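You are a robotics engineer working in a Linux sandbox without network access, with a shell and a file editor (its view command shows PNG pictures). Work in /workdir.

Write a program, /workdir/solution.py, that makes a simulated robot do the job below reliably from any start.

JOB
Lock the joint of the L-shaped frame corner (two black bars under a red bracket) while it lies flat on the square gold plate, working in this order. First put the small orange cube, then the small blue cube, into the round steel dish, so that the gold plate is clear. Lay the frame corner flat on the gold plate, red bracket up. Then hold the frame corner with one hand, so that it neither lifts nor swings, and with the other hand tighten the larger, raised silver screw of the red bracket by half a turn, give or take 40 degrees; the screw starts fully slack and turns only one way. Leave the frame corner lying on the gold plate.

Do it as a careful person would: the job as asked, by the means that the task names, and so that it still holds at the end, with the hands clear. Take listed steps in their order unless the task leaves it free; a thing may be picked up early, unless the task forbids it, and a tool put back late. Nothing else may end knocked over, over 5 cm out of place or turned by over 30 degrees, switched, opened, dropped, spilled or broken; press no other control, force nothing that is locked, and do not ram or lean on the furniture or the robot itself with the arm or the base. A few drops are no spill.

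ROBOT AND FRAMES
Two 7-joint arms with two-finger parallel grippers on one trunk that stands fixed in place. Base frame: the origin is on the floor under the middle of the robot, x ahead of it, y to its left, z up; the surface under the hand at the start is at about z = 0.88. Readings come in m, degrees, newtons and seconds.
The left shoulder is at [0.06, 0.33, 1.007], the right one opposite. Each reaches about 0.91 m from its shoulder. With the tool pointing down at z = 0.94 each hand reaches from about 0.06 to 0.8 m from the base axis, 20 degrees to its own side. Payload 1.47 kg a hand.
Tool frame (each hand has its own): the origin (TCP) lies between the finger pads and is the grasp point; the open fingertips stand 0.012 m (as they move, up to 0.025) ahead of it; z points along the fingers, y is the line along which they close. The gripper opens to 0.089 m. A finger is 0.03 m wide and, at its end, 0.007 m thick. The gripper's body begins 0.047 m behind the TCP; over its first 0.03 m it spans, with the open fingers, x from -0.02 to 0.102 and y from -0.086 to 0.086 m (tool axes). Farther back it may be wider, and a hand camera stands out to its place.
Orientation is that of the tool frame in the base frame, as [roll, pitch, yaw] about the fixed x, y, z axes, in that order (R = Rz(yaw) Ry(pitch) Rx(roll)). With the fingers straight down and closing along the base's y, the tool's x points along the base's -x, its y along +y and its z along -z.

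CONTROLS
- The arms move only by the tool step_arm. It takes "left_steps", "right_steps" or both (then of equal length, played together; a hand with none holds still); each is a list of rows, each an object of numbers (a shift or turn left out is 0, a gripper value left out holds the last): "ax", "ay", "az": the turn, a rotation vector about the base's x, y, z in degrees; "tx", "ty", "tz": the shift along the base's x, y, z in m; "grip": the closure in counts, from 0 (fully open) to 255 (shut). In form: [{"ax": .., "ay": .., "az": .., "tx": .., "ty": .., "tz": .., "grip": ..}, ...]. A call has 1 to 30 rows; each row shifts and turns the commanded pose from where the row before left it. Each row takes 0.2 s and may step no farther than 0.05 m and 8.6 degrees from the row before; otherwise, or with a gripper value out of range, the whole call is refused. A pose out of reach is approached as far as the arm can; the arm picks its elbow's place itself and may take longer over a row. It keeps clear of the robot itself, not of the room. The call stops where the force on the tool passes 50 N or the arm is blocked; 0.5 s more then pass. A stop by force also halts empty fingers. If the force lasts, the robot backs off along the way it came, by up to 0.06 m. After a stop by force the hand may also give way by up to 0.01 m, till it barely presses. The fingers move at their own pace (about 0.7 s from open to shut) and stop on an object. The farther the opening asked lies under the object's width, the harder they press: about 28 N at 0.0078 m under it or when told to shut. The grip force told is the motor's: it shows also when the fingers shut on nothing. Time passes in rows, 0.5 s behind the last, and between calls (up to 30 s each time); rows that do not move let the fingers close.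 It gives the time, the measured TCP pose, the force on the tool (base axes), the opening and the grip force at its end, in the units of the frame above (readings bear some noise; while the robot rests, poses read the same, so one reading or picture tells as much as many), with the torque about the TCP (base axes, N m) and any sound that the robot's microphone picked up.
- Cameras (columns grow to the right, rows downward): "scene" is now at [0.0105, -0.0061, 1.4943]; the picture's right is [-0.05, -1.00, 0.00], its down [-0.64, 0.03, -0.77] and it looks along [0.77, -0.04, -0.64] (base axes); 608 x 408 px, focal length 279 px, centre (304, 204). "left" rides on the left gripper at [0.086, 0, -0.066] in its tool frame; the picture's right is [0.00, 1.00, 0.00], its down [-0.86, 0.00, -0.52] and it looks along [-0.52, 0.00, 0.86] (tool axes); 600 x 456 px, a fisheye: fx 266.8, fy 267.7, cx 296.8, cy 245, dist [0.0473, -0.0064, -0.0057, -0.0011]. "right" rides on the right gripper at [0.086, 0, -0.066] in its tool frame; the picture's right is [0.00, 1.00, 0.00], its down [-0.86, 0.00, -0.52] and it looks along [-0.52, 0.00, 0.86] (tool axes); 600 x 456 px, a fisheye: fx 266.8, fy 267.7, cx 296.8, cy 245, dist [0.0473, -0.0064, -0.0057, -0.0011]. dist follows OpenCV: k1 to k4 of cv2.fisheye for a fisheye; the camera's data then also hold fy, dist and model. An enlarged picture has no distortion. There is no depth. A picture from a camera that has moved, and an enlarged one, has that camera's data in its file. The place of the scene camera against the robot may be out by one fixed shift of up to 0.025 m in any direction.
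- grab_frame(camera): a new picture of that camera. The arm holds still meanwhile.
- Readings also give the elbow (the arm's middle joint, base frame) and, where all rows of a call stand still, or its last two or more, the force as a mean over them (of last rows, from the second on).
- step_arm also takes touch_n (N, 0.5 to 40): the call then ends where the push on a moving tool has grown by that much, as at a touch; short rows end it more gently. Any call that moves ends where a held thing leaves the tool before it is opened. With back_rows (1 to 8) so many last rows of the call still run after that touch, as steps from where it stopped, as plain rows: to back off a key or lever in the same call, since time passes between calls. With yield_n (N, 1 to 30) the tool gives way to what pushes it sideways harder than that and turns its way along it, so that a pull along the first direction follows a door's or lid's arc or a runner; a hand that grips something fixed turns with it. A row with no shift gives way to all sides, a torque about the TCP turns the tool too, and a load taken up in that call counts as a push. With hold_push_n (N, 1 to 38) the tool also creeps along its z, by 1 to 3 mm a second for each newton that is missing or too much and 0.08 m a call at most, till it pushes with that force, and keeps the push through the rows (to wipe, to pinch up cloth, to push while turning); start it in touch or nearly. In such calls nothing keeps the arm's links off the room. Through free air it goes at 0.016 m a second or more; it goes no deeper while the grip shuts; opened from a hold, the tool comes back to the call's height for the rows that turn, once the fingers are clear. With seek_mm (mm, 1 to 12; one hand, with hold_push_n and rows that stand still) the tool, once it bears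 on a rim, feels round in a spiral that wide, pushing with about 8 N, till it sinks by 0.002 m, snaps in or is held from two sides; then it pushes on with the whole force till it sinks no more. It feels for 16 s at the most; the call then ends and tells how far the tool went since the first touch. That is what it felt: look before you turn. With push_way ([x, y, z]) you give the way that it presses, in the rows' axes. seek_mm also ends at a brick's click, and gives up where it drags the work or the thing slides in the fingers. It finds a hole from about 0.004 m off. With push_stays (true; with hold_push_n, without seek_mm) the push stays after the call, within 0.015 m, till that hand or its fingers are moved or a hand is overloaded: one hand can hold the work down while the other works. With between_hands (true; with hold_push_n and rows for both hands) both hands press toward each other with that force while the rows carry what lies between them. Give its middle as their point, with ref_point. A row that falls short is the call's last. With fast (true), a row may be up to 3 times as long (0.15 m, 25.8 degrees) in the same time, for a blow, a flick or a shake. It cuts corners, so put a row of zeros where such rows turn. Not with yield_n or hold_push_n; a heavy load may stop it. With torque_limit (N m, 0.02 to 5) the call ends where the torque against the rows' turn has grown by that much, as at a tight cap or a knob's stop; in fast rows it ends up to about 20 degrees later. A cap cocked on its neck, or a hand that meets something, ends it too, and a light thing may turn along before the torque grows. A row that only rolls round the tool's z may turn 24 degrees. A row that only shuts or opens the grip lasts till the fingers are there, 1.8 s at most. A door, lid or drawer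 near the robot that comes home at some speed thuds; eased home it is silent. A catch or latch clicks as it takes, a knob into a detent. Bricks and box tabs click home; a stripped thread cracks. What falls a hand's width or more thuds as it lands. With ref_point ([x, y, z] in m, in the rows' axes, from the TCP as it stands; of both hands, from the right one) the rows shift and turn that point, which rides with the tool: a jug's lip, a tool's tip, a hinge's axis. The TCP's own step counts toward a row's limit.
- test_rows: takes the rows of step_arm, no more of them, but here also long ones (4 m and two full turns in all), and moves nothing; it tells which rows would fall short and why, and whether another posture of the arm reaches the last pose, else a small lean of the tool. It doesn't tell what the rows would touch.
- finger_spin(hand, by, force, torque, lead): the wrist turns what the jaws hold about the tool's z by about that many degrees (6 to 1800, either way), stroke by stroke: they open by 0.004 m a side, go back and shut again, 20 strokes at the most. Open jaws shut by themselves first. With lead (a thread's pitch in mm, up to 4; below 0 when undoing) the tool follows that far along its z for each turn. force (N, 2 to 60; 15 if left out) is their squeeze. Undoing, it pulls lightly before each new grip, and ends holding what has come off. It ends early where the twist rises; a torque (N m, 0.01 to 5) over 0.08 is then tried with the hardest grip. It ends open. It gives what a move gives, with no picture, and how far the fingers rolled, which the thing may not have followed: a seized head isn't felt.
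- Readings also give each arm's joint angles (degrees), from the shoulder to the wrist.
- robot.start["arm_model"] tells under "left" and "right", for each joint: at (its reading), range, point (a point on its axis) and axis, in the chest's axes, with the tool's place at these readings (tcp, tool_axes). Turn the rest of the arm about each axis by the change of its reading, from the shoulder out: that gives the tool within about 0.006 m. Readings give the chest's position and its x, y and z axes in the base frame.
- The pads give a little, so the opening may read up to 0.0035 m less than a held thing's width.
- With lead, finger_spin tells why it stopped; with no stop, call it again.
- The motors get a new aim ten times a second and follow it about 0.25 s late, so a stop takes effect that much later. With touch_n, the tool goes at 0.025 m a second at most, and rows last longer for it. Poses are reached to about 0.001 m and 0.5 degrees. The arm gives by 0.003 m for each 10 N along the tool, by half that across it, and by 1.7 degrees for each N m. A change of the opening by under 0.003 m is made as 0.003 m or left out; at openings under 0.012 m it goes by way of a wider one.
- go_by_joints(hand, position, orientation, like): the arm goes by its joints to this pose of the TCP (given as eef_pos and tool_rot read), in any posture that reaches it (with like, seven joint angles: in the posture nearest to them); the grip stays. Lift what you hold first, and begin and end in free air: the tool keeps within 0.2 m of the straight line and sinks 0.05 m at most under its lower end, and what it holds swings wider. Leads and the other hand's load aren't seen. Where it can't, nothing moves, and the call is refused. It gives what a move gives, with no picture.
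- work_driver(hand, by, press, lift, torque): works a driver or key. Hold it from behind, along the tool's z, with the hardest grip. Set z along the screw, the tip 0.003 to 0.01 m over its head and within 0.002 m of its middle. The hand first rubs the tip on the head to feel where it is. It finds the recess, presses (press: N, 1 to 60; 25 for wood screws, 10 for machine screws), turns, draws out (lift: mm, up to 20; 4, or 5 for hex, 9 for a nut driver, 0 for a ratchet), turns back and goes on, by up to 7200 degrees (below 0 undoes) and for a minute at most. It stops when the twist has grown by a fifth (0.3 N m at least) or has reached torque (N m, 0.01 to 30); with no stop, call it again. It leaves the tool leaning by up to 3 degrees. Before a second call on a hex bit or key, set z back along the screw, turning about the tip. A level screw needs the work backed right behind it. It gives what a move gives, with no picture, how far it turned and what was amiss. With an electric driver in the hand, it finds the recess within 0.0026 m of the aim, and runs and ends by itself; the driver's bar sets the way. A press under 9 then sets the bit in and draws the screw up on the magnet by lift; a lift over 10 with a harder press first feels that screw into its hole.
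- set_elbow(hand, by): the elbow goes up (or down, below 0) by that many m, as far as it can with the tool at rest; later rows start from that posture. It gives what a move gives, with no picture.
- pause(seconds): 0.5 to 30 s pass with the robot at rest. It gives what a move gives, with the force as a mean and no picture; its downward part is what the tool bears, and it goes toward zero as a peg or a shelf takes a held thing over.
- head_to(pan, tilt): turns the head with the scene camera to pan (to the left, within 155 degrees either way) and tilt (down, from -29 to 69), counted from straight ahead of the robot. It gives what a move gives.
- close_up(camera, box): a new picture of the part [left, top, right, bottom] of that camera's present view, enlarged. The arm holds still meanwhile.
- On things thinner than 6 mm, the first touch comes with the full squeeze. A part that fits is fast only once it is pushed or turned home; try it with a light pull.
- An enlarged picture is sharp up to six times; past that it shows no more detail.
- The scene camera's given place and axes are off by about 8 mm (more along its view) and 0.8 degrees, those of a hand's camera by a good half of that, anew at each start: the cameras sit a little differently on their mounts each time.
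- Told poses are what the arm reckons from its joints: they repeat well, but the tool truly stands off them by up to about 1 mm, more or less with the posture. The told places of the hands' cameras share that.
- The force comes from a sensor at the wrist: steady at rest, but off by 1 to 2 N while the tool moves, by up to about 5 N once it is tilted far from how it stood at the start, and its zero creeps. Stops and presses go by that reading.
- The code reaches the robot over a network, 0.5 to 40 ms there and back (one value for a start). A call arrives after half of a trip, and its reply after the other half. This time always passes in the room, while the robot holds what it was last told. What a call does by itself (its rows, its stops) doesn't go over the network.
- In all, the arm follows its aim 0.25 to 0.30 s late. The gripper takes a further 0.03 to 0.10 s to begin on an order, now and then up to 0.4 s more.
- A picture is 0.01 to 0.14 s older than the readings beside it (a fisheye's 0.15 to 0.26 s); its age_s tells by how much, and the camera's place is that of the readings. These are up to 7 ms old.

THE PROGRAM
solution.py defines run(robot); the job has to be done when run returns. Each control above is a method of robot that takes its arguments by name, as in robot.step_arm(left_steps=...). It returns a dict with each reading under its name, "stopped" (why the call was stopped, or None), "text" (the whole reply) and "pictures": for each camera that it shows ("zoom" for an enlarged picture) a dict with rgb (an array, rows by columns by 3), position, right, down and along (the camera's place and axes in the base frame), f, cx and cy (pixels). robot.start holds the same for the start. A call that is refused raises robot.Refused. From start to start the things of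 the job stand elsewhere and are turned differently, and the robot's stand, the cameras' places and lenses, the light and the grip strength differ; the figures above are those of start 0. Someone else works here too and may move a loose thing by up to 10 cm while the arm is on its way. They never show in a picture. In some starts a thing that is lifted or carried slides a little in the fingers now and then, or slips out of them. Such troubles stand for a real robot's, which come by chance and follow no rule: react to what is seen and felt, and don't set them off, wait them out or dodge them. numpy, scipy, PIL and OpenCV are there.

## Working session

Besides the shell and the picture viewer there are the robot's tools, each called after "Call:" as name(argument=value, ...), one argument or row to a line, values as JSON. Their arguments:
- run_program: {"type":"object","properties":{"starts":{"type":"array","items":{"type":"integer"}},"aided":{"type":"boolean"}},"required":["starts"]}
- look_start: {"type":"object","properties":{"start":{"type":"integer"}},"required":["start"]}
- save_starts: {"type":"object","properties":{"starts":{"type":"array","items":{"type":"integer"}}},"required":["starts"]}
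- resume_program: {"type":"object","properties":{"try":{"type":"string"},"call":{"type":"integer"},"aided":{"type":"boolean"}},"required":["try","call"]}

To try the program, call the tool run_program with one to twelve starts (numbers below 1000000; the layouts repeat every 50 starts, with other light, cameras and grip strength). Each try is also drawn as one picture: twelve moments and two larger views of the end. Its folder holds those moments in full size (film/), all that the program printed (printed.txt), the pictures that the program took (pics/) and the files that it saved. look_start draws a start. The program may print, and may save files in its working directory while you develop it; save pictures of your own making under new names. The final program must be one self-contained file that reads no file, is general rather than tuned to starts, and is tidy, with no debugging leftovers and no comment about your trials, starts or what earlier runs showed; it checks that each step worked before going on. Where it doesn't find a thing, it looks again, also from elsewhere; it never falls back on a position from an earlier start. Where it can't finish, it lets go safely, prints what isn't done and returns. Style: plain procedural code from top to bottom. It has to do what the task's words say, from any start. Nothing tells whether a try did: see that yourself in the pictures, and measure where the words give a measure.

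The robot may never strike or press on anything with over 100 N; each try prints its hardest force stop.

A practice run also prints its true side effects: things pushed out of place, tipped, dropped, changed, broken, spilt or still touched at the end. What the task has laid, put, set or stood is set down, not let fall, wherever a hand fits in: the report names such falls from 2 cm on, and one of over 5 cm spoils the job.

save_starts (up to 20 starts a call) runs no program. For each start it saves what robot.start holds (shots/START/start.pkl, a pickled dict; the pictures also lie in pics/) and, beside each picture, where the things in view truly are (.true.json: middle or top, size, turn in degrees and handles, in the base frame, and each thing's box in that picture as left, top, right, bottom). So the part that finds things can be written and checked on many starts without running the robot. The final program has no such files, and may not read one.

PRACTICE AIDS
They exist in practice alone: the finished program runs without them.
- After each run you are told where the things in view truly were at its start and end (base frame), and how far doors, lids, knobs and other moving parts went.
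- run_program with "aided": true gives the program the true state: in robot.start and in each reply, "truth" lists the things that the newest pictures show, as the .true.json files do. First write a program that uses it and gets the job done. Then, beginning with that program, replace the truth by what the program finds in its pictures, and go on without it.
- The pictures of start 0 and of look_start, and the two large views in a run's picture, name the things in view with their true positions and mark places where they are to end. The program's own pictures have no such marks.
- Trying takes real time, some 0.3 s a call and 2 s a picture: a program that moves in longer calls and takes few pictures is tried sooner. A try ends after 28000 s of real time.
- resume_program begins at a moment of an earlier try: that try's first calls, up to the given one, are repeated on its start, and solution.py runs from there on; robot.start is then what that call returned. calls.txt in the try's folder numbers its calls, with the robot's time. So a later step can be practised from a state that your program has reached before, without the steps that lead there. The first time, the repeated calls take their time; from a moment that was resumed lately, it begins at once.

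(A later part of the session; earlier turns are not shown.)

```bash
cd /workdir && cmp main.py solution.py && echo same && wc -l solution.py && cat solution.py
```

```text
same
875 solution.py
"""Clear the gold plate, lay the frame corner on it and tighten the raised screw by half a turn.

Lengths are in m and angles in degrees, all in the base frame.
A thing's place is [x, y, yaw]. The frame corner's origin is its outer corner; its x runs along
the long bar and its y along the short one.
A hand's pose is a position, a heading (where its camera side points) and a lean (how far its
body tips toward the camera side).
"""
from types import SimpleNamespace

import cv2
import numpy as np
from scipy.ndimage import map_coordinates
from scipy.optimize import least_squares, minimize
from scipy.spatial.transform import Rotation

# The bench and the things
TABLE = 0.88
WORK_MIDDLE, WORK_REACH = np.array([0.51, -0.07]), np.array([0.33, 0.41])
PLATE_SIDE, PLATE_THICK = 0.121, 0.001
CUBE_SIDE = 0.02
DISH_RADIUS, DISH_FLOOR, DISH_RIM = 0.074, 0.0135, 0.042
BAR_SIDE, BRACKET_TOP = 0.015, 0.019
FRAME_MIDDLE, HOLD_SPOT, SCREW_SPOT = (0.06, 0.039), (0.104, 0.0075), (0.038, 0.0075)
LONG_BAR_SPOT, SHORT_BAR_SPOT = (0.073, 0.0075), (0.0075, 0.072)
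SCREW_RADIUS, SCREW_TOP, HEX_RADIUS = 0.00425, TABLE + PLATE_THICK + 0.025, 0.0023
HALF_TURN = 180

SQUARE = np.array([(-0.5, -0.5), (0.5, -0.5), (0.5, 0.5), (-0.5, 0.5)])
CIRCLE = np.array([(np.cos(a), np.sin(a)) for a in np.radians(range(0, 360, 10))])
HEXAGON = CIRCLE[::6]
BRACKET = np.array([(0, 0), (0.05, 0), (0.05, 0.015), (0.015, 0.05), (0, 0.05)])
BARS = [SQUARE * (0.07, 0.015) + (0.085, 0.0075), SQUARE * (0.015, 0.028) + (0.0075, 0.064)]

ORANGE, BLUE, DISH, PLATE, FRAME = 'orange cube', 'blue cube', 'steel dish', 'gold plate', 'frame corner'
# For each thing: the outline of its coloured top face, that face's height, how far the colour
# runs down the sides, the yaws to try, and the outlines of its black parts.
SHAPES = {
    ORANGE: (SQUARE * CUBE_SIDE, CUBE_SIDE, CUBE_SIDE, range(0, 90, 30), []),
    BLUE: (SQUARE * CUBE_SIDE, CUBE_SIDE, CUBE_SIDE, range(0, 90, 30), []),
    DISH: (CIRCLE * DISH_RADIUS, DISH_RIM, 0, [0], []),
    PLATE: (SQUARE * PLATE_SIDE, PLATE_THICK, 0, range(0, 90, 6), []),
    FRAME: (BRACKET, BRACKET_TOP, 0.004, range(0, 360, 6), BARS),
}

# The robot
HOLDER, TURNER = 'left', 'right'
SIDE = {'left': 1, 'right': -1}
OTHER = {'left': 'right', 'right': 'left', ORANGE: BLUE, BLUE: ORANGE}
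FULL_OPEN, FINGER_REACH, FINGER_WIDTH = 0.0888, 0.0255, 0.03
FINGER_SWEEP = np.array([(-0.022, -0.031), (0.014, 0.031)])  # the ground they cover in taking a cube
WRIST_LENGTH, SHORTEST_ARM, LONGEST_ARM = 0.247, 0.25, 0.705
AT_EASE = [5, -46, -11, 123, -9, 102, -4]  # the joint angles of a parked arm
MOUNT_SPREAD = np.array([0.004, 0.004, 0.004, 0.008, 0.008, 0.008])

# The way of working
TRAVEL_Z, CUBE_CARRY, FRAME_CARRY = TABLE + 0.12, TABLE + DISH_RIM + 0.007, TABLE + 0.024
TIP_CLEARANCE, TOUCH_FORCE, WIDEST_HOLD = 0.0025, 3, 0.036
CUBE_SHIFTS = (0, 0.004, -0.004, 0.008, -0.008, 0.012, 0.015)
FRAME_GRIPS = [(LONG_BAR_SPOT, 180), (LONG_BAR_SPOT, 0), (SHORT_BAR_SPOT, 90), (SHORT_BAR_SPOT, -90)]
FAR_VIEW, NEAR_VIEW = (0.03, 0, 0.14), (0.005, 0, 0.095)  # where a thing is put in the tool's frame
HOLD_HEADING, HOLD_LEAN = -180, 35
SCREW_OPENING, GRIP_SKEW, ROLL_STEP, PRESS_FORCE = 0.018, 4.5, 23.5, 34
LEAST_GAIN, MOST_STROKES = 8, 60
ASIDE = np.array([0.04, -0.15])  # the turning hand comes and goes this way, clear of the holding one
TRIES = 10


class Stuck(Exception):
    """The job cannot go on."""


# ---------------------------------------------------------------- geometry

def wrap(angle, period=360):
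    return (angle + period / 2) % period - period / 2


def unit(angle):
    return np.array([np.cos(np.radians(angle)), np.sin(np.radians(angle))])


def bearing(way):
    return np.degrees(np.arctan2(way[1], way[0]))


def distance(a, b):
    return np.hypot(a[0] - b[0], a[1] - b[1])


def placed(points, place):
    """Where points of a thing's own frame lie when the thing is at this place."""
    return np.asarray(points) @ np.array([unit(place[2]), unit(place[2] + 90)]) + place[:2]


def at_height(points, z):
    points = np.asarray(points)[..., :2]
    return np.concatenate([points, np.full(points.shape[:-1] + (1,), z)], axis=-1)


def middle(name, place):
    return placed(FRAME_MIDDLE, place) if name == FRAME else place[:2]


def shoulder(hand):
    return np.array([0.06, 0.33 * SIDE[hand], 1.007])


def outward(hand, point):
    """The heading that points from the hand's shoulder to a point."""
    return bearing(point[:2] - shoulder(hand)[:2])


def nearer_hand(point):
    return 'left' if point[1] > -0.02 else 'right'


def tool_rotation(heading, lean, cant=0):
    return Rotation.from_euler('xyz', [180 + cant, lean, heading], degrees=True)


def pinch_position(point, floor, heading, lean):
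    """The TCP's position with the fingertips at this point, their lower edge just over the floor."""
    height = floor + TIP_CLEARANCE + FINGER_WIDTH / 2 * abs(np.sin(np.radians(lean)))
    return at_height(point, height) - tool_rotation(heading, lean).apply([0, 0, FINGER_REACH])


def strain(hand, lean, *stops):
    """How far the arm is from being able to come down on these stops, each a point and a heading; 0 if it can."""
    worst = 0
    for point, heading in stops:
        wrist = at_height(point, TRAVEL_Z) - tool_rotation(heading, lean).apply([0, 0, WRIST_LENGTH + FINGER_REACH])
        span = wrist + (0, 0, FINGER_REACH) - shoulder(hand)
        worst = max(worst, np.linalg.norm(span) - LONGEST_ARM, SHORTEST_ARM - np.linalg.norm(span - (0, 0, 0.09)))
    return worst


def easy_lean(hand, leans, *stops):
    return min(leans, key=lambda lean: strain(hand, lean, *stops))


def in_dish(rig, point):
    return DISH in rig.at and distance(point, rig.at[DISH]) < DISH_RADIUS - 0.008


def floor_under(rig, name):
    """The height of what the thing stood on when it was last seen."""
    if name in (DISH, PLATE) or name not in rig.at:
        return TABLE
    point = middle(name, rig.at[name])
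    if name != FRAME and in_dish(rig, point):
        return TABLE + DISH_FLOOR
    if PLATE in rig.at and distance(point, rig.at[PLATE]) < PLATE_SIDE:
        return TABLE + PLATE_THICK
    return TABLE


# ---------------------------------------------------------------- pictures

def mounted(picture, mount):
    """The camera's position and axes, with the told ones corrected by a small shift and turn."""
    axes = np.array([picture['right'], picture['down'], picture['along']])
    return picture['position'] + mount[:3] @ axes, Rotation.from_rotvec(mount[3:]).as_matrix() @ axes


def take_picture(rig, camera, box=None):
    rig.now.update(rig.robot.pause(seconds=0.5))
    if box is None:
        picture = dict(rig.robot.grab_frame(camera=camera)['pictures'][camera])
    else:
        picture = dict(rig.robot.close_up(camera=camera, box=box)['pictures']['zoom'])
    picture['eye'], picture['axes'] = mounted(picture, rig.mount.get(camera, np.zeros(6)))
    return picture


def project(picture, points):
    """Columns and rows of points. Those behind the camera or the gripper's body fall outside."""
    x, y, z = np.moveaxis((points - picture['eye']) @ picture['axes'].T, -1, 0)
    hidden = z < 0.01
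    if picture.get('model') == 'fisheye':
        radius = np.hypot(x, y) + 1e-9
        angle = np.arctan2(radius, z)
        scale = angle * np.polyval([*picture['dist'][::-1], 1], angle ** 2) / radius
        hidden |= (angle > 1.05) | (y > 0.6 * z)
    else:
        scale = 1 / np.maximum(z, 0.01)
    columns = picture['cx'] + picture['f'] * scale * x
    rows = picture['cy'] + picture.get('fy', picture['f']) * scale * y
    return np.where(hidden, -9.0, columns), rows


def sample(picture, layer, points):
    """The values of a one-channel image at points of the room; 0 where they are out of view."""
    columns, rows = project(picture, points)
    return map_coordinates(layer, [rows, columns], order=1)


def grid(centre, reach, step, z):
    """Points on a level plane round a centre; x runs down the rows and y along the columns."""
    xs, ys = (c + np.arange(-r, r, step) for c, r in zip(centre[:2], np.broadcast_to(reach, 2)))
    return at_height(np.stack(np.meshgrid(xs, ys, indexing='ij'), axis=-1), z)


def ramp(value, low, high):
    return np.clip((value - low) / (high - low), 0, 1)


def colour_layers(picture, name, near):
    """How much each pixel has the thing's colour, and how black it is, judged against the wood."""
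    logs = np.log(cv2.GaussianBlur(picture['rgb'].astype(np.float32), (0, 0), 0.7) + 10)
    points = grid(near, 0.2, 0.005, TABLE)
    wood = np.stack([sample(picture, logs[..., k], points).ravel() for k in range(3)], axis=-1)
    wood = wood[wood[:, 1] > np.percentile(wood[:, 1], 95) - 0.6]
    logs = logs - np.median(wood, axis=0)
    red, yellow = logs[..., 0] - logs[..., 1], logs[..., 1] - logs[..., 2]
    black = ramp(logs.max(axis=-1), -0.8, -1.3)
    if name == ORANGE:
        colour = np.minimum(ramp(red, 0.15, 0.4), ramp(yellow, -0.1, 0.15))
    elif name == BLUE:
        colour = np.minimum(ramp(red, -0.15, -0.35), ramp(yellow, -0.25, -0.5))
    elif name == FRAME:
        colour = np.minimum(ramp(red, 0.2, 0.9), ramp(yellow, 0.3, 0.1))
    elif name == PLATE:
        colour = np.minimum(ramp(yellow, 0.04, 0.24), ramp(red, 0.4, 0.25))
    else:
        colour = np.minimum(ramp(red + yellow, -0.03, -0.2), 1 - black)
    return colour, black


def stencil(polygons, yaw, step, border):
    """A kernel that gives the mean over the polygons less the mean over a border round them."""
    half = int((max(np.hypot(*polygon.T).max() for polygon in polygons) + border) / step) + 1
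    inside = np.zeros((2 * half + 1, 2 * half + 1), np.uint8)
    for polygon in polygons:
        corners = placed(polygon, [0, 0, yaw])[:, ::-1] / step + half
        cv2.fillConvexPoly(inside, np.round(corners).astype(np.int32), 1)
    around = cv2.dilate(inside, np.ones((3, 3), np.uint8), iterations=int(border / step)) - inside
    return (inside / inside.sum() - around / around.sum()).astype(np.float32)


def edge_steps(picture, layer, polygon, z, gap):
    """At even steps along an anticlockwise outline: the layer just inside it less that just outside."""
    sides = np.roll(polygon, -1, axis=0) - polygon
    lengths = np.hypot(*sides.T) + 1e-9
    ends = np.cumsum(lengths)
    along = (np.arange(180) + 0.5) / 180 * ends[-1]
    side = np.searchsorted(ends, along)
    way = sides[side] / lengths[side, None]
    points = polygon[side] + way * (along - ends[side] + lengths[side])[:, None]
    across = gap * way[:, ::-1] * (1, -1)
    inside, outside = sample(picture, layer, at_height([points - across, points + across], z))
    return inside - outside


def silhouette(picture, name, place, top):
    """The outline of a thing's coloured faces as the camera sees it, drawn at the top face's height."""
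    outline, _, depth, _, _ = SHAPES[name]
    upper, eye = placed(outline, place), picture['eye']
    lower = eye[:2] + (upper - eye[:2]) * (eye[2] - top) / (eye[2] - top + depth)
    corners = np.vstack([upper, lower])
    return corners[cv2.convexHull(corners.astype(np.float32), returnPoints=False).ravel()]


def climb(score, start, steps):
    """The nearest maximum of a score, and its value there."""
    simplex = np.vstack([np.zeros(len(steps)), np.eye(len(steps))])
    result = minimize(lambda v: -score(start + v * steps), simplex[0], method='Nelder-Mead',
                      options={'initial_simplex': simplex, 'xatol': 0.02, 'fatol': 1e-3})
    return start + result.x * steps, -result.fun


def find(picture, name, near, reach, floor):
    """The thing's place within reach of a point, by its colour and outline; None if it is not seen."""
    outline, height, depth, yaws, bars = SHAPES[name]
    top, step = floor + height, 0.002
    colour, black = colour_layers(picture, name, near)
    points = grid(near, reach, step, top)
    colour_map, black_map = sample(picture, colour, points), sample(picture, black, points)
    guesses = []
    for yaw in yaws:
        match = cv2.filter2D(colour_map, -1, stencil([outline], yaw, step, 0.016))
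        if bars:
            match = 0.7 * match + 0.3 * cv2.filter2D(black_map, -1, stencil(bars, yaw, step, 0.008))
        peak = np.unravel_index(np.argmax(match), match.shape)
        guesses.append((match[peak], np.array([*points[peak][:2], yaw])))
    guesses.sort(key=lambda guess: -guess[0])
    channels = np.moveaxis(picture['rgb'], -1, 0).astype(np.float32)

    def contrast(place):
        return edge_steps(picture, colour, silhouette(picture, name, place, top), top, 0.004).mean()

    def sharpness(place):
        outlines = placed(outline, place), silhouette(picture, name, place, top)
        steps = [[edge_steps(picture, channel, o, top, 0.0008) for o in outlines] for channel in channels]
        return np.sqrt(np.linalg.norm(steps, axis=0)).mean()

    fits = [climb(contrast, place, np.array([0.004, 0.004, 8])) for _, place in guesses[:3]]
    place, quality = max(fits, key=lambda fit: fit[1])
    if depth:
        place = climb(sharpness, place, np.array([0.001, 0.001, 3]))[0]
    return place if guesses[0][0] > 0.3 and quality > 0.3 else None


def find_screw(picture, near, reach):
    """The middle of the screw's silver head and the yaw of its dark hexagon; None if it is not seen."""
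    step, head, recess = 0.0002, CIRCLE * SCREW_RADIUS, HEXAGON * HEX_RADIUS
    silver = np.log(cv2.GaussianBlur(picture['rgb'].min(axis=-1).astype(np.float32), (0, 0), 1.5) + 10)
    points = grid(near, reach + 0.006, step, SCREW_TOP)
    silver_map = sample(picture, silver, points)
    match = np.minimum(cv2.filter2D(silver_map, -1, stencil([head], 0, step, 0.001)),
                       -cv2.filter2D(silver_map, -1, stencil([recess], 0, step, 0.0012)))
    match[np.linalg.norm(points[..., :2] - near[:2], axis=-1) > reach] = -np.inf
    centre = points[np.unravel_index(np.argmax(match), match.shape)][:2]

    def fit(place):
        outer = edge_steps(picture, silver, placed(head, place), SCREW_TOP, step)
        inner = edge_steps(picture, silver, placed(recess, place), SCREW_TOP, 0.6 * step)
        return np.tanh(outer / 0.4).mean() + np.tanh(-inner / 0.4).mean()

    fits = [climb(fit, np.array([*centre, yaw]), np.array([2 * step, 2 * step, 8])) for yaw in (0, 20, 40)]
    place, quality = max(fits, key=lambda fit: fit[1])
    return place if quality > 0.8 else None


# ---------------------------------------------------------------- moving

def pose(rig, hand):
    """The hand's measured pose. The last joint tells which way the heading is wound."""
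    position, angles = np.array(rig.now[hand + '_eef_pos']), rig.now[hand + '_tool_rot']
    wound = outward(hand, position) + SIDE[hand] * rig.now[hand + '_joint angles'][6]
    return SimpleNamespace(position=position, heading=wound + wrap(angles[2] - wound), lean=angles[1],
                           cant=wrap(angles[0] - 180))


def fingertips(rig, hand):
< truncated lines 339-544 >
...t get hold of the {name}.')
    let_go(rig, hand)
    return False


def carry(rig, hand, name, point, floor, heading):
    """Bring the held spot over a point, the thing's underside at this height. True if it is still held there."""
    old = pose(rig, hand)
    arrived = move(rig, hand, pinch_position(point, floor, heading, old.lean), heading, step=0.02)
    new = pose(rig, hand)
    shifted = [*new.position[:2], new.heading - old.heading]
    rig.at[name] = np.array([*placed(rig.at[name][:2] - old.position[:2], shifted), rig.at[name][2] + shifted[2]])
    held = holds(rig, hand, grip_size(name))
    if not held:
        print(f'The {name} has slipped.')
    return arrived and held


def lower(rig, hand):
    """Lower what the hand holds until it stands on something; gives the height of that."""
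    start = pose(rig, hand)
    on_table = pinch_position(start.position, TABLE, start.heading, start.lean)[2]
    if may_hold(rig, hand):
        feel_down(rig, hand, at_height(start.position, on_table - 0.008), 0.002)
    return TABLE + pose(rig, hand).position[2] - on_table


# ---------------------------------------------------------------- the cubes

def cube_grips(rig, hand, name):
    """Two grips square to the cube, each a heading and a shift along it, the one with more finger room first."""
    picture = take_picture(rig, hand)
    for neighbour in (OTHER[name], FRAME):
        see(rig, picture, neighbour)
    outlines = [placed(polygon, rig.at[neighbour]) for neighbour in (OTHER[name], FRAME, DISH)
                for polygon in (SHAPES[neighbour][0], *SHAPES[neighbour][4])]
    edges = np.vstack([np.linspace(outline, np.roll(outline, 1, axis=0), 8).reshape(-1, 2) for outline in outlines])
    place, ahead = rig.at[name], outward(hand, rig.at[name])

    def room(heading, shift):
        around = placed(edges - place[:2], [-shift, 0, -heading])
        return np.maximum(FINGER_SWEEP[0] - around, around - FINGER_SWEEP[1]).max(axis=-1).min()

    nearest = wrap(place[2] - ahead, 90)
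    grips = [(heading, max(CUBE_SHIFTS, key=lambda shift: min(0.003, room(heading, shift))))
             for heading in (ahead + nearest, ahead + nearest - np.copysign(90, nearest))]
    return sorted(grips, key=lambda grip: -min(0.018, room(*grip)))


def draw_off_dish(rig, hand, name):
    """Reach in under the dish's rim for a cube that lies by its wall, and draw it out into the open."""
    point = rig.at[name][:2]
    inward, ahead = bearing(rig.at[DISH][:2] - point), outward(hand, point)
    heading, lean = ahead + np.clip(wrap(inward - ahead), -120, 120), -25
    position = pinch_position(point, TABLE, heading, lean)
    if not move(rig, hand, position - tool_rotation(heading, lean).apply([0, 0, 0.1]), heading, lean, 0.05):
        return
    if feel_down(rig, hand, position):
        set_fingers(rig, hand, 0)
    move(rig, hand, pose(rig, hand).position + at_height(-0.045 * unit(inward), 0.002), step=0.005, touch_n=10)
    let_go(rig, hand)


def lift_cube(rig, hand, name, height):
    return carry(rig, hand, name, fingertips(rig, hand), height, pose(rig, hand).heading)


def set_in_dish(rig, hand, name):
    """Take the held cube over the dish, look, and stand it on a free spot. False if that fails."""
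    other, lean = OTHER[name], pose(rig, hand).lean
    # Each attempt goes higher, in case the cube has slid down in the fingers and meets the rim.
    for height in (CUBE_CARRY, CUBE_CARRY + 0.01, CUBE_CARRY + 0.02):
        expected, heading = rig.at[DISH][:2], outward(hand, rig.at[DISH])
        if not (lift_cube(rig, hand, name, height)
                and carry(rig, hand, name, expected - 0.04 * unit(heading), height, heading)):
            return False
        picture = take_picture(rig, hand)
        if not see(rig, picture, DISH):
            return False
        centre = rig.at[DISH][:2]
        if distance(centre, expected) > 0.02:
            continue
        see(rig, picture, other)
        spots = [centre + out * unit(heading + side) for out in (0.025, 0.034) for side in (0, 180, 90, -90)]
        spot = max(spots, key=lambda s: min(0.045, distance(s, rig.at[other])) - strain(hand, lean, (s, heading)))
        if not carry(rig, hand, name, spot, height, heading):
            return False
        if lower(rig, hand) < TABLE + DISH_FLOOR + 0.012:
            return True
    return False


def carry_to_dish(rig, hand, name):
    """Pick the cube up and stand it in the dish; failing that, set it down where it came from."""
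    ahead = outward(hand, rig.at[DISH])
    lean = easy_lean(hand, (-20, -30, -40), (rig.at[DISH][:2] + 0.03 * unit(ahead), ahead))
    grips = cube_grips(rig, hand, name)
    if not any(take_hold(rig, hand, name, (0, 0), heading, lean, shift) for heading, shift in grips):
        return
    source, heading = fingertips(rig, hand), pose(rig, hand).heading
    if not set_in_dish(rig, hand, name):
        if may_hold(rig, hand) and lift_cube(rig, hand, name, CUBE_CARRY + 0.02):
            carry(rig, hand, name, source, CUBE_CARRY + 0.02, heading)
        lower(rig, hand)
    let_go(rig, hand)


def put_in_dish(rig, name):
    """Move the cube until it is seen in the dish."""
    for attempt in range(TRIES + 1):
        hand = nearer_hand(rig.at[DISH])
        locate(rig, hand, DISH)
        locate(rig, hand, name)
        if in_dish(rig, rig.at[name]):
            return
        if attempt == TRIES:
            raise Stuck(f'the {name} is not in the dish')
        if distance(rig.at[name], rig.at[DISH]) < DISH_RADIUS + 0.035:
            draw_off_dish(rig, hand, name)
        else:
            carry_to_dish(rig, hand, name)


# ---------------------------------------------------------------- the frame corner

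def goal_place(rig):
    """The frame corner's place in the middle of the plate, with its long bar toward the robot."""
    yaw = 180 + np.clip(wrap(rig.at[PLATE][2], 90), -10, 10)
    return np.array([*(rig.at[PLATE][:2] - placed(FRAME_MIDDLE, [0, 0, yaw])), yaw])


def frame_grip(rig, hand, misses):
    """A spot, a heading and a lean for carrying the frame corner. They vary with each miss, in case of an obstacle."""
    place, goal, grips = rig.at[FRAME], goal_place(rig), []
    for spot, turn in FRAME_GRIPS:
        ahead = outward(hand, placed(spot, place))
        heading = ahead + wrap(place[2] + turn - ahead)
        stops = (placed(spot, place), heading), (placed(spot, goal), goal[2] + turn)
        lean = easy_lean(hand, np.roll((-15, -30, 0), -misses), *stops)
        if abs(heading - ahead) <= 125:
            grips.append((strain(hand, lean, *stops), (spot, heading, lean)))
    grips.sort(key=lambda grip: grip[0])
    return grips[misses // 2 % len(grips)][1]


def carry_to_plate(rig, hand, spot):
    """Carry the held frame corner low over the bench and round the dish, and turn it where it has room."""
    goal, heading = goal_place(rig), pose(rig, hand).heading
    source, target = placed(spot, rig.at[FRAME]), placed(spot, goal)
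    ahead = outward(hand, target)
    last_heading = ahead + wrap(heading + goal[2] - rig.at[FRAME][2] - ahead)
    clear = DISH_RADIUS + 0.014 + np.linalg.norm(np.vstack(BARS) - spot, axis=-1).max()
    way = [(source, heading)]
    for share in (1 / 3, 2 / 3, 1):
        from_dish = source + share * (target - source) - rig.at[DISH][:2]
        way.append((rig.at[DISH][:2] + from_dish * max(1, clear / np.hypot(*from_dish)), heading))
    way += [(way[-1][0], last_heading), (target, last_heading)]
    for point, heading in way:
        if not carry(rig, hand, FRAME, point, FRAME_CARRY, heading):
            return


def lay_frame(rig, most_shift=0.008, most_turn=8):
    """Move the frame corner until it is seen this near its place on the plate."""
    misses = 0
    for attempt in range(TRIES + 1):
        locate(rig, HOLDER, PLATE)
        hand = nearer_hand(middle(FRAME, rig.at[FRAME]))
        locate(rig, hand, FRAME)
        place, goal = rig.at[FRAME], goal_place(rig)
        if distance(middle(FRAME, place), rig.at[PLATE]) <= most_shift and abs(wrap(place[2] - goal[2])) <= most_turn:
            return
        if attempt == TRIES:
            raise Stuck('the frame corner does not lie in the middle of the plate')
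        spot, heading, lean = frame_grip(rig, hand, misses)
        if take_hold(rig, hand, FRAME, spot, heading, lean):
            carry_to_plate(rig, hand, spot)
            lower(rig, hand)
            let_go(rig, hand)
        else:
            misses += 1


# ---------------------------------------------------------------- the screw

def look_at_screw(rig, near, reach):
    """An enlarged picture of what lies between the turning hand's fingertips, and the screw's place in it."""
    lens = rig.robot.start['pictures'][TURNER]
    column, row = int(lens['cx']), int(lens['cy'] + 0.21 * lens['f'])
    picture = take_picture(rig, TURNER, [column - 50, row - 50, column + 50, row + 50])
    return picture, find_screw(picture, near, reach)


def read_screw(rig):
    """Add to the count what the hexagon has turned since it was last seen. Gives its yaw, or None."""
    screw = look_at_screw(rig, pose(rig, TURNER).position, 0.004)[1]
    if screw is None:
        return None
    hexagon = screw[2] - rig.at[FRAME][2]
    if rig.hexagon is not None:
        rig.turned += rig.swept / 2 + wrap(rig.hexagon - hexagon - rig.swept / 2, 60)
    rig.hexagon, rig.swept = hexagon, 0
    return screw[2]


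def reach_screw(rig):
    """Put the open fingertips beside the screw's head, lightly on the bracket. Gives that position, or None."""
    expected, hover = placed(SCREW_SPOT, rig.at[FRAME]), SCREW_TOP + FINGER_REACH + 0.008
    if not (travel(rig, TURNER, at_height(expected + ASIDE, TRAVEL_Z), 0, 0)
            and move(rig, TURNER, at_height(expected, TRAVEL_Z), width=0.03)
            and feel_down(rig, TURNER, at_height(expected, hover))):
        return None
    sightings = []
    for heading in (-40, 40, 0):
        move(rig, TURNER, heading=heading)
        picture, screw = look_at_screw(rig, expected, 0.008)
        if screw is None:
            return None
        sightings.append((picture, at_height(screw, SCREW_TOP)))
    mount, centre, miss = agreeing_mount(rig.mount[TURNER], sightings)
    if miss > 0.001:
        return None
    rig.mount[TURNER] = mount
    on_bracket = TABLE + PLATE_THICK + BRACKET_TOP + FINGER_REACH
    move(rig, TURNER, at_height(centre, hover), width=SCREW_OPENING)
    feel_down(rig, TURNER, at_height(centre, on_bracket - 0.007), 0.001)
    touched = pose(rig, TURNER).position[2]
    station = at_height(centre, touched - 0.0003)
    return station if abs(touched - on_bracket) < 0.003 and move(rig, TURNER, station) else None


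def tight(rig, margin):
    return rig.turned > HALF_TURN - margin


def roll(rig, **push):
    """Roll the turning hand clockwise by less than the hexagon's 60 degrees, so that the count is sure."""
    rows = [{'az': -ROLL_STEP}] * (1 if tight(rig, 30) else 2)
    play(rig, TURNER, rows, **push)
    rig.swept = ROLL_STEP * len(rows)


def pinch_stroke(rig, station, yaw):
    """Turn the head between the fingers, beginning with them nearly parallel to the hexagon's sides."""
    heading = ROLL_STEP + wrap(yaw - GRIP_SKEW - ROLL_STEP, 60)
    if not move(rig, TURNER, at_height((pose(rig, TURNER).position + station) / 2, station[2]), heading, 0):
        return False
    set_fingers(rig, TURNER, 0)
    ready = holds(rig, TURNER, 2 * SCREW_RADIUS, 0.0015) and holds(rig, HOLDER, BAR_SIDE)
    if ready:
        roll(rig)
    set_fingers(rig, TURNER, SCREW_OPENING)
    return ready


def press_stroke(rig, station):
    """Turn the head under the shut fingertips, which can bear on it harder than they can pinch it."""
    above = station + (0, 0, 0.009)
    if not (move(rig, TURNER, above) and move(rig, TURNER, above, ROLL_STEP, 0, width=0)):
        return False
    play(rig, TURNER, [{}] * 12, hold_push_n=PRESS_FORCE, yield_n=1)
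    ready = 0.003 < pose(rig, TURNER).position[2] - station[2] < 0.008 and holds(rig, HOLDER, BAR_SIDE)
    if ready:
        roll(rig, hold_push_n=PRESS_FORCE)
    play(rig, TURNER, [{'tz': 0.01}] * 4)
    return move(rig, TURNER, above, width=SCREW_OPENING) and ready


def turn_screw(rig, station):
    """Turn stroke by stroke. The smooth head may slip, so take the kind of stroke that last gained more."""
    gains = {'pinch': np.inf, 'press': LEAST_GAIN}
    yaw = read_screw(rig)
    for _ in range(MOST_STROKES):
        if yaw is None or tight(rig, 10):
            return
        kind, before = max(gains, key=gains.get), rig.turned
        if not (pinch_stroke(rig, station, yaw) if kind == 'pinch' else press_stroke(rig, station)):
            return
        yaw = read_screw(rig)
        gains[kind] = rig.turned - before


def tighten_screw(rig):
    """Hold the long bar with one hand and turn with the other, until the hexagon has gone half round."""
    for _ in range(TRIES):
        park(rig, TURNER)
        heading = HOLD_HEADING + wrap(rig.at[FRAME][2] - HOLD_HEADING)
        if take_hold(rig, HOLDER, FRAME, HOLD_SPOT, heading, HOLD_LEAN):
            move(rig, HOLDER, pose(rig, HOLDER).position - (0, 0, 0.001))
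            station = reach_screw(rig)
            if station is not None:
                turn_screw(rig, station)
            let_go(rig, TURNER)
            move(rig, TURNER, at_height(rig.at[FRAME][:2] + ASIDE, TRAVEL_Z), 0)
            park(rig, TURNER)
            let_go(rig, HOLDER)
        if tight(rig, 20):
            return
        lay_frame(rig)
    raise Stuck(f'the screw has turned by {rig.turned:.0f} degrees only')


# ---------------------------------------------------------------- the job

def check_result(rig):
    """Look at everything once more, and put right what has left its place."""
    lay_frame(rig, most_shift=0.02, most_turn=180)
    put_in_dish(rig, ORANGE)
    put_in_dish(rig, BLUE)


def run(robot):
    # now: the latest readings; at: where each thing was last seen; mount: each hand camera's correction;
    # hexagon: its last yaw against the frame; swept: the hand's roll since then; turned: the screw's turn.
    rig = SimpleNamespace(robot=robot, now=dict(robot.start), at={}, mount={}, hexagon=None, swept=0, turned=0)
    to_do = ['orange cube into the dish', 'blue cube into the dish', 'frame corner onto the plate',
             'half a turn of the screw', 'last check']
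    try:
        find_things(rig)
        put_in_dish(rig, ORANGE)
        to_do.pop(0)
        put_in_dish(rig, BLUE)
        to_do.pop(0)
        lay_frame(rig)
        to_do.pop(0)
        tighten_screw(rig)
        to_do.pop(0)
        check_result(rig)
        print(f'Done: the screw is tightened by {rig.turned:.0f} degrees.')
    except (Stuck, robot.Refused) as trouble:
        print(f'Stopped: {trouble}. Not done:', '; '.join(to_do))
    for hand in (TURNER, HOLDER):
        lower(rig, hand)
        let_go(rig, hand)
        park(rig, hand)
```

```bash
cd /workdir && sed -n 336,548p solution.py
```

```text
    now = pose(rig, hand)
    return now.position + tool_rotation(now.heading, now.lean).apply([0, 0, FINGER_REACH])


def closure(width):
    return int(np.clip(255 * (1 - width / FULL_OPEN), 0, 255))


def play(rig, hand, rows, **options):
    rig.now.update(rig.robot.step_arm(**{hand + '_steps': rows}, **options))


def move(rig, hand, position=None, heading=None, lean=None, width=None, step=0.035, **guard):
    """Go straight to a pose; what is left out stays. False if the hand is stopped or falls short."""
    start = pose(rig, hand)
    shift = np.zeros(3) if position is None else position - start.position
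    goal = np.array([start.heading if heading is None else heading, start.lean if lean is None else lean, 0])
    turn = goal - (start.heading, start.lean, start.cant)
    count = 1 + int(max(np.linalg.norm(shift) / step, np.linalg.norm(turn) / 7))
    rotations = [tool_rotation(*(goal - share * turn)) for share in np.linspace(1, 0, count + 1)]
    twists = [(new * old.inv()).as_rotvec(degrees=True) for old, new in zip(rotations, rotations[1:])]
    rows = [dict(zip(('tx', 'ty', 'tz', 'ax', 'ay', 'az'), np.r_[shift / count, twist].tolist())) for twist in twists]
    if width is not None:
        rows[0]['grip'] = closure(width)
    for first in range(0, count, 30):
        play(rig, hand, rows[first:first + 30], **guard)
        if rig.now['stopped'] or 'out of reach' in rig.now['text']:
            return False
    return np.linalg.norm(pose(rig, hand).position - start.position - shift) < 0.005


def rise(rig, hand):
    position = pose(rig, hand).position
    if position[2] < TRAVEL_Z - 0.005:
        move(rig, hand, at_height(position, TRAVEL_Z), step=0.02)


def travel(rig, hand, position, heading, lean):
    """Go to a pose with open fingers, staying above everything on the bench."""
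    rise(rig, hand)
    return move(rig, hand, at_height(position, max(position[2], TRAVEL_Z)), heading, lean, FULL_OPEN)


def park(rig, hand):
    """Take the hand out of the way, and unwind the arm, whose joints creep toward their ends with each trip."""
    position = [0.28, 0.4 * SIDE[hand], 1.15]
    if distance(pose(rig, hand).position, position) > 0.01:
        travel(rig, hand, np.array(position), 0, 0)
        try:
            rig.now.update(rig.robot.go_by_joints(hand=hand, position=position, orientation=[180, 0, 0], like=AT_EASE))
        except rig.robot.Refused:
            print(f'The {hand} arm keeps its posture.')


def feel_down(rig, hand, position, step=0.003):
    """Go down slowly. False if something is touched on the way."""
    return move(rig, hand, position, step=step, touch_n=TOUCH_FORCE)


def set_fingers(rig, hand, width):
    play(rig, hand, [{'grip': closure(width)}])


def opening(rig, hand):
    return rig.now[hand + '_gripper_width']


def holds(rig, hand, size, margin=0.0035):
    return rig.now[hand + '_grasp_force'] > 8 and abs(opening(rig, hand) - size) < margin


def may_hold(rig, hand):
    """Whether something may be between the fingers, however loosely."""
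    return 0.004 < opening(rig, hand) < WIDEST_HOLD


def let_go(rig, hand):
    if opening(rig, hand) < WIDEST_HOLD:
        set_fingers(rig, hand, opening(rig, hand) + 0.014)
    rise(rig, hand)


# ---------------------------------------------------------------- looking

def survey(rig, cameras):
    """Find the things not yet known, with one camera after the other from high up."""
    for camera in cameras:
        for hand in SIDE:
            park(rig, hand)
        if camera in SIDE:
            travel(rig, camera, np.array([0.42, 0.08 * SIDE[camera], 1.2]), -160 * SIDE[camera], 0)
        picture = take_picture(rig, camera)
        for name in SHAPES:
            place = None if name in rig.at else find(picture, name, WORK_MIDDLE, WORK_REACH, TABLE)
            if place is not None:
                rig.at[name] = place
        if len(rig.at) == len(SHAPES):
            return
    raise Stuck('cannot see the ' + ' or the '.join(name for name in SHAPES if name not in rig.at))


def see(rig, picture, name):
    """Update a thing's place from a picture. False if it is not seen near where it was."""
    place = find(picture, name, rig.at[name], 0.15, floor_under(rig, name))
    if place is not None:
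        rig.at[name] = place
    return place is not None


def top_point(rig, name):
    outline, height = SHAPES[name][:2]
    return at_height(placed(outline.mean(axis=0), rig.at[name]), floor_under(rig, name) + height)


def look(rig, hand, name, heading, lean, view):
    """A picture from the hand's camera, taken with the thing at this point of the tool's frame."""
    travel(rig, hand, top_point(rig, name) - tool_rotation(heading, lean).apply(view), heading, lean)
    return take_picture(rig, hand)


def locate(rig, hand, name):
    """Find a thing from right above it. Where it is not seen, look from other sides, then survey anew."""
    for side in (0, 50, 100, None, 0, 50, 100):
        if side is None:
            del rig.at[name]
            survey(rig, (hand, OTHER[hand], 'scene'))
            continue
        park(rig, OTHER[hand])
        for _ in range(3):
            expected = top_point(rig, name)
            # The plate glares unless it is seen from the robot's side.
            heading = (-180 * SIDE[hand] if name == PLATE else outward(hand, expected)) + side * SIDE[hand]
            lean = easy_lean(hand, (0, -20, 15), (expected, heading))
            if not see(rig, look(rig, hand, name, heading, lean, FAR_VIEW), name):
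                break
            if distance(expected, top_point(rig, name)) < 0.05:
                return
    raise Stuck('cannot find the ' + name)


def agreeing_mount(mount, sightings):
    """The camera mount that brings sightings of one point together, that point, and the worst miss."""
    def hits(trial):
        points = []
        for picture, point in sightings:
            eye, axes = mounted(picture, trial)
            ray = picture['axes'] @ (point - picture['eye']) @ axes
            points.append(eye[:2] + ray[:2] * (point[2] - eye[2]) / ray[2])
        return np.array(points)

    def misses(trial):
        points = hits(trial)
        return (points - points.mean(axis=0)).ravel()

    fitted = least_squares(lambda m: np.r_[misses(m) / 0.0005, (m - mount) / MOUNT_SPREAD], mount, x_scale=0.001).x
    return fitted, hits(fitted).mean(axis=0), np.abs(misses(fitted)).max()


def gauge_camera(rig, hand):
    """Find how the hand's camera really sits, from views of the orange cube from several sides."""
    views = [(0, (0.03, 0, 0.2)), (-90, NEAR_VIEW), (90, NEAR_VIEW), (90, (0.09, 0, 0.1))]
    for _ in range(3):
        locate(rig, hand, ORANGE)
        sightings = []
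        for side, view in views:
            heading = outward(hand, rig.at[ORANGE]) + side * SIDE[hand]
            picture = look(rig, hand, ORANGE, heading, 0, view)
            if see(rig, picture, ORANGE):
                sightings.append((picture, top_point(rig, ORANGE)))
        if len(sightings) == len(views):
            mount, _, miss = agreeing_mount(np.zeros(6), sightings)
            if miss < 0.002:
                rig.mount[hand] = mount
                return
    raise Stuck(f'the views from the {hand} hand do not agree')


def find_things(rig):
    rig.robot.head_to(pan=0, tilt=50)
    survey(rig, ('scene', 'left', 'right'))
    for hand in SIDE:
        gauge_camera(rig, hand)


# ---------------------------------------------------------------- handling

def grip_size(name):
    return BAR_SIDE if name == FRAME else CUBE_SIDE


def take_hold(rig, hand, name, spot, heading, lean, shift=0):
    """Look closely, go down and shut the fingers on a spot of the thing. True if they hold it."""
    expected = placed(spot, rig.at[name])
    if not see(rig, look(rig, hand, name, heading, min(lean, 0), NEAR_VIEW), name):
        return False
    point = placed(spot, rig.at[name])
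    if distance(point, expected) > 0.01:
        return False
    heading += wrap(rig.at[name][2] - heading, 90)
    position = pinch_position(point + shift * unit(heading), floor_under(rig, name), heading, lean)
    above = at_height(position, TRAVEL_Z)
    if move(rig, hand, above, heading, lean, grip_size(name) + 0.025) and feel_down(rig, hand, position):
        set_fingers(rig, hand, 0)
        if holds(rig, hand, grip_size(name)):
            return True
    print(f'The fingers did not get hold of the {name}.')
    let_go(rig, hand)
    return False


def carry(rig, hand, name, point, floor, heading):
    """Bring the held spot over a point, the thing's underside at this height. True if it is still held there."""
    old = pose(rig, hand)
```

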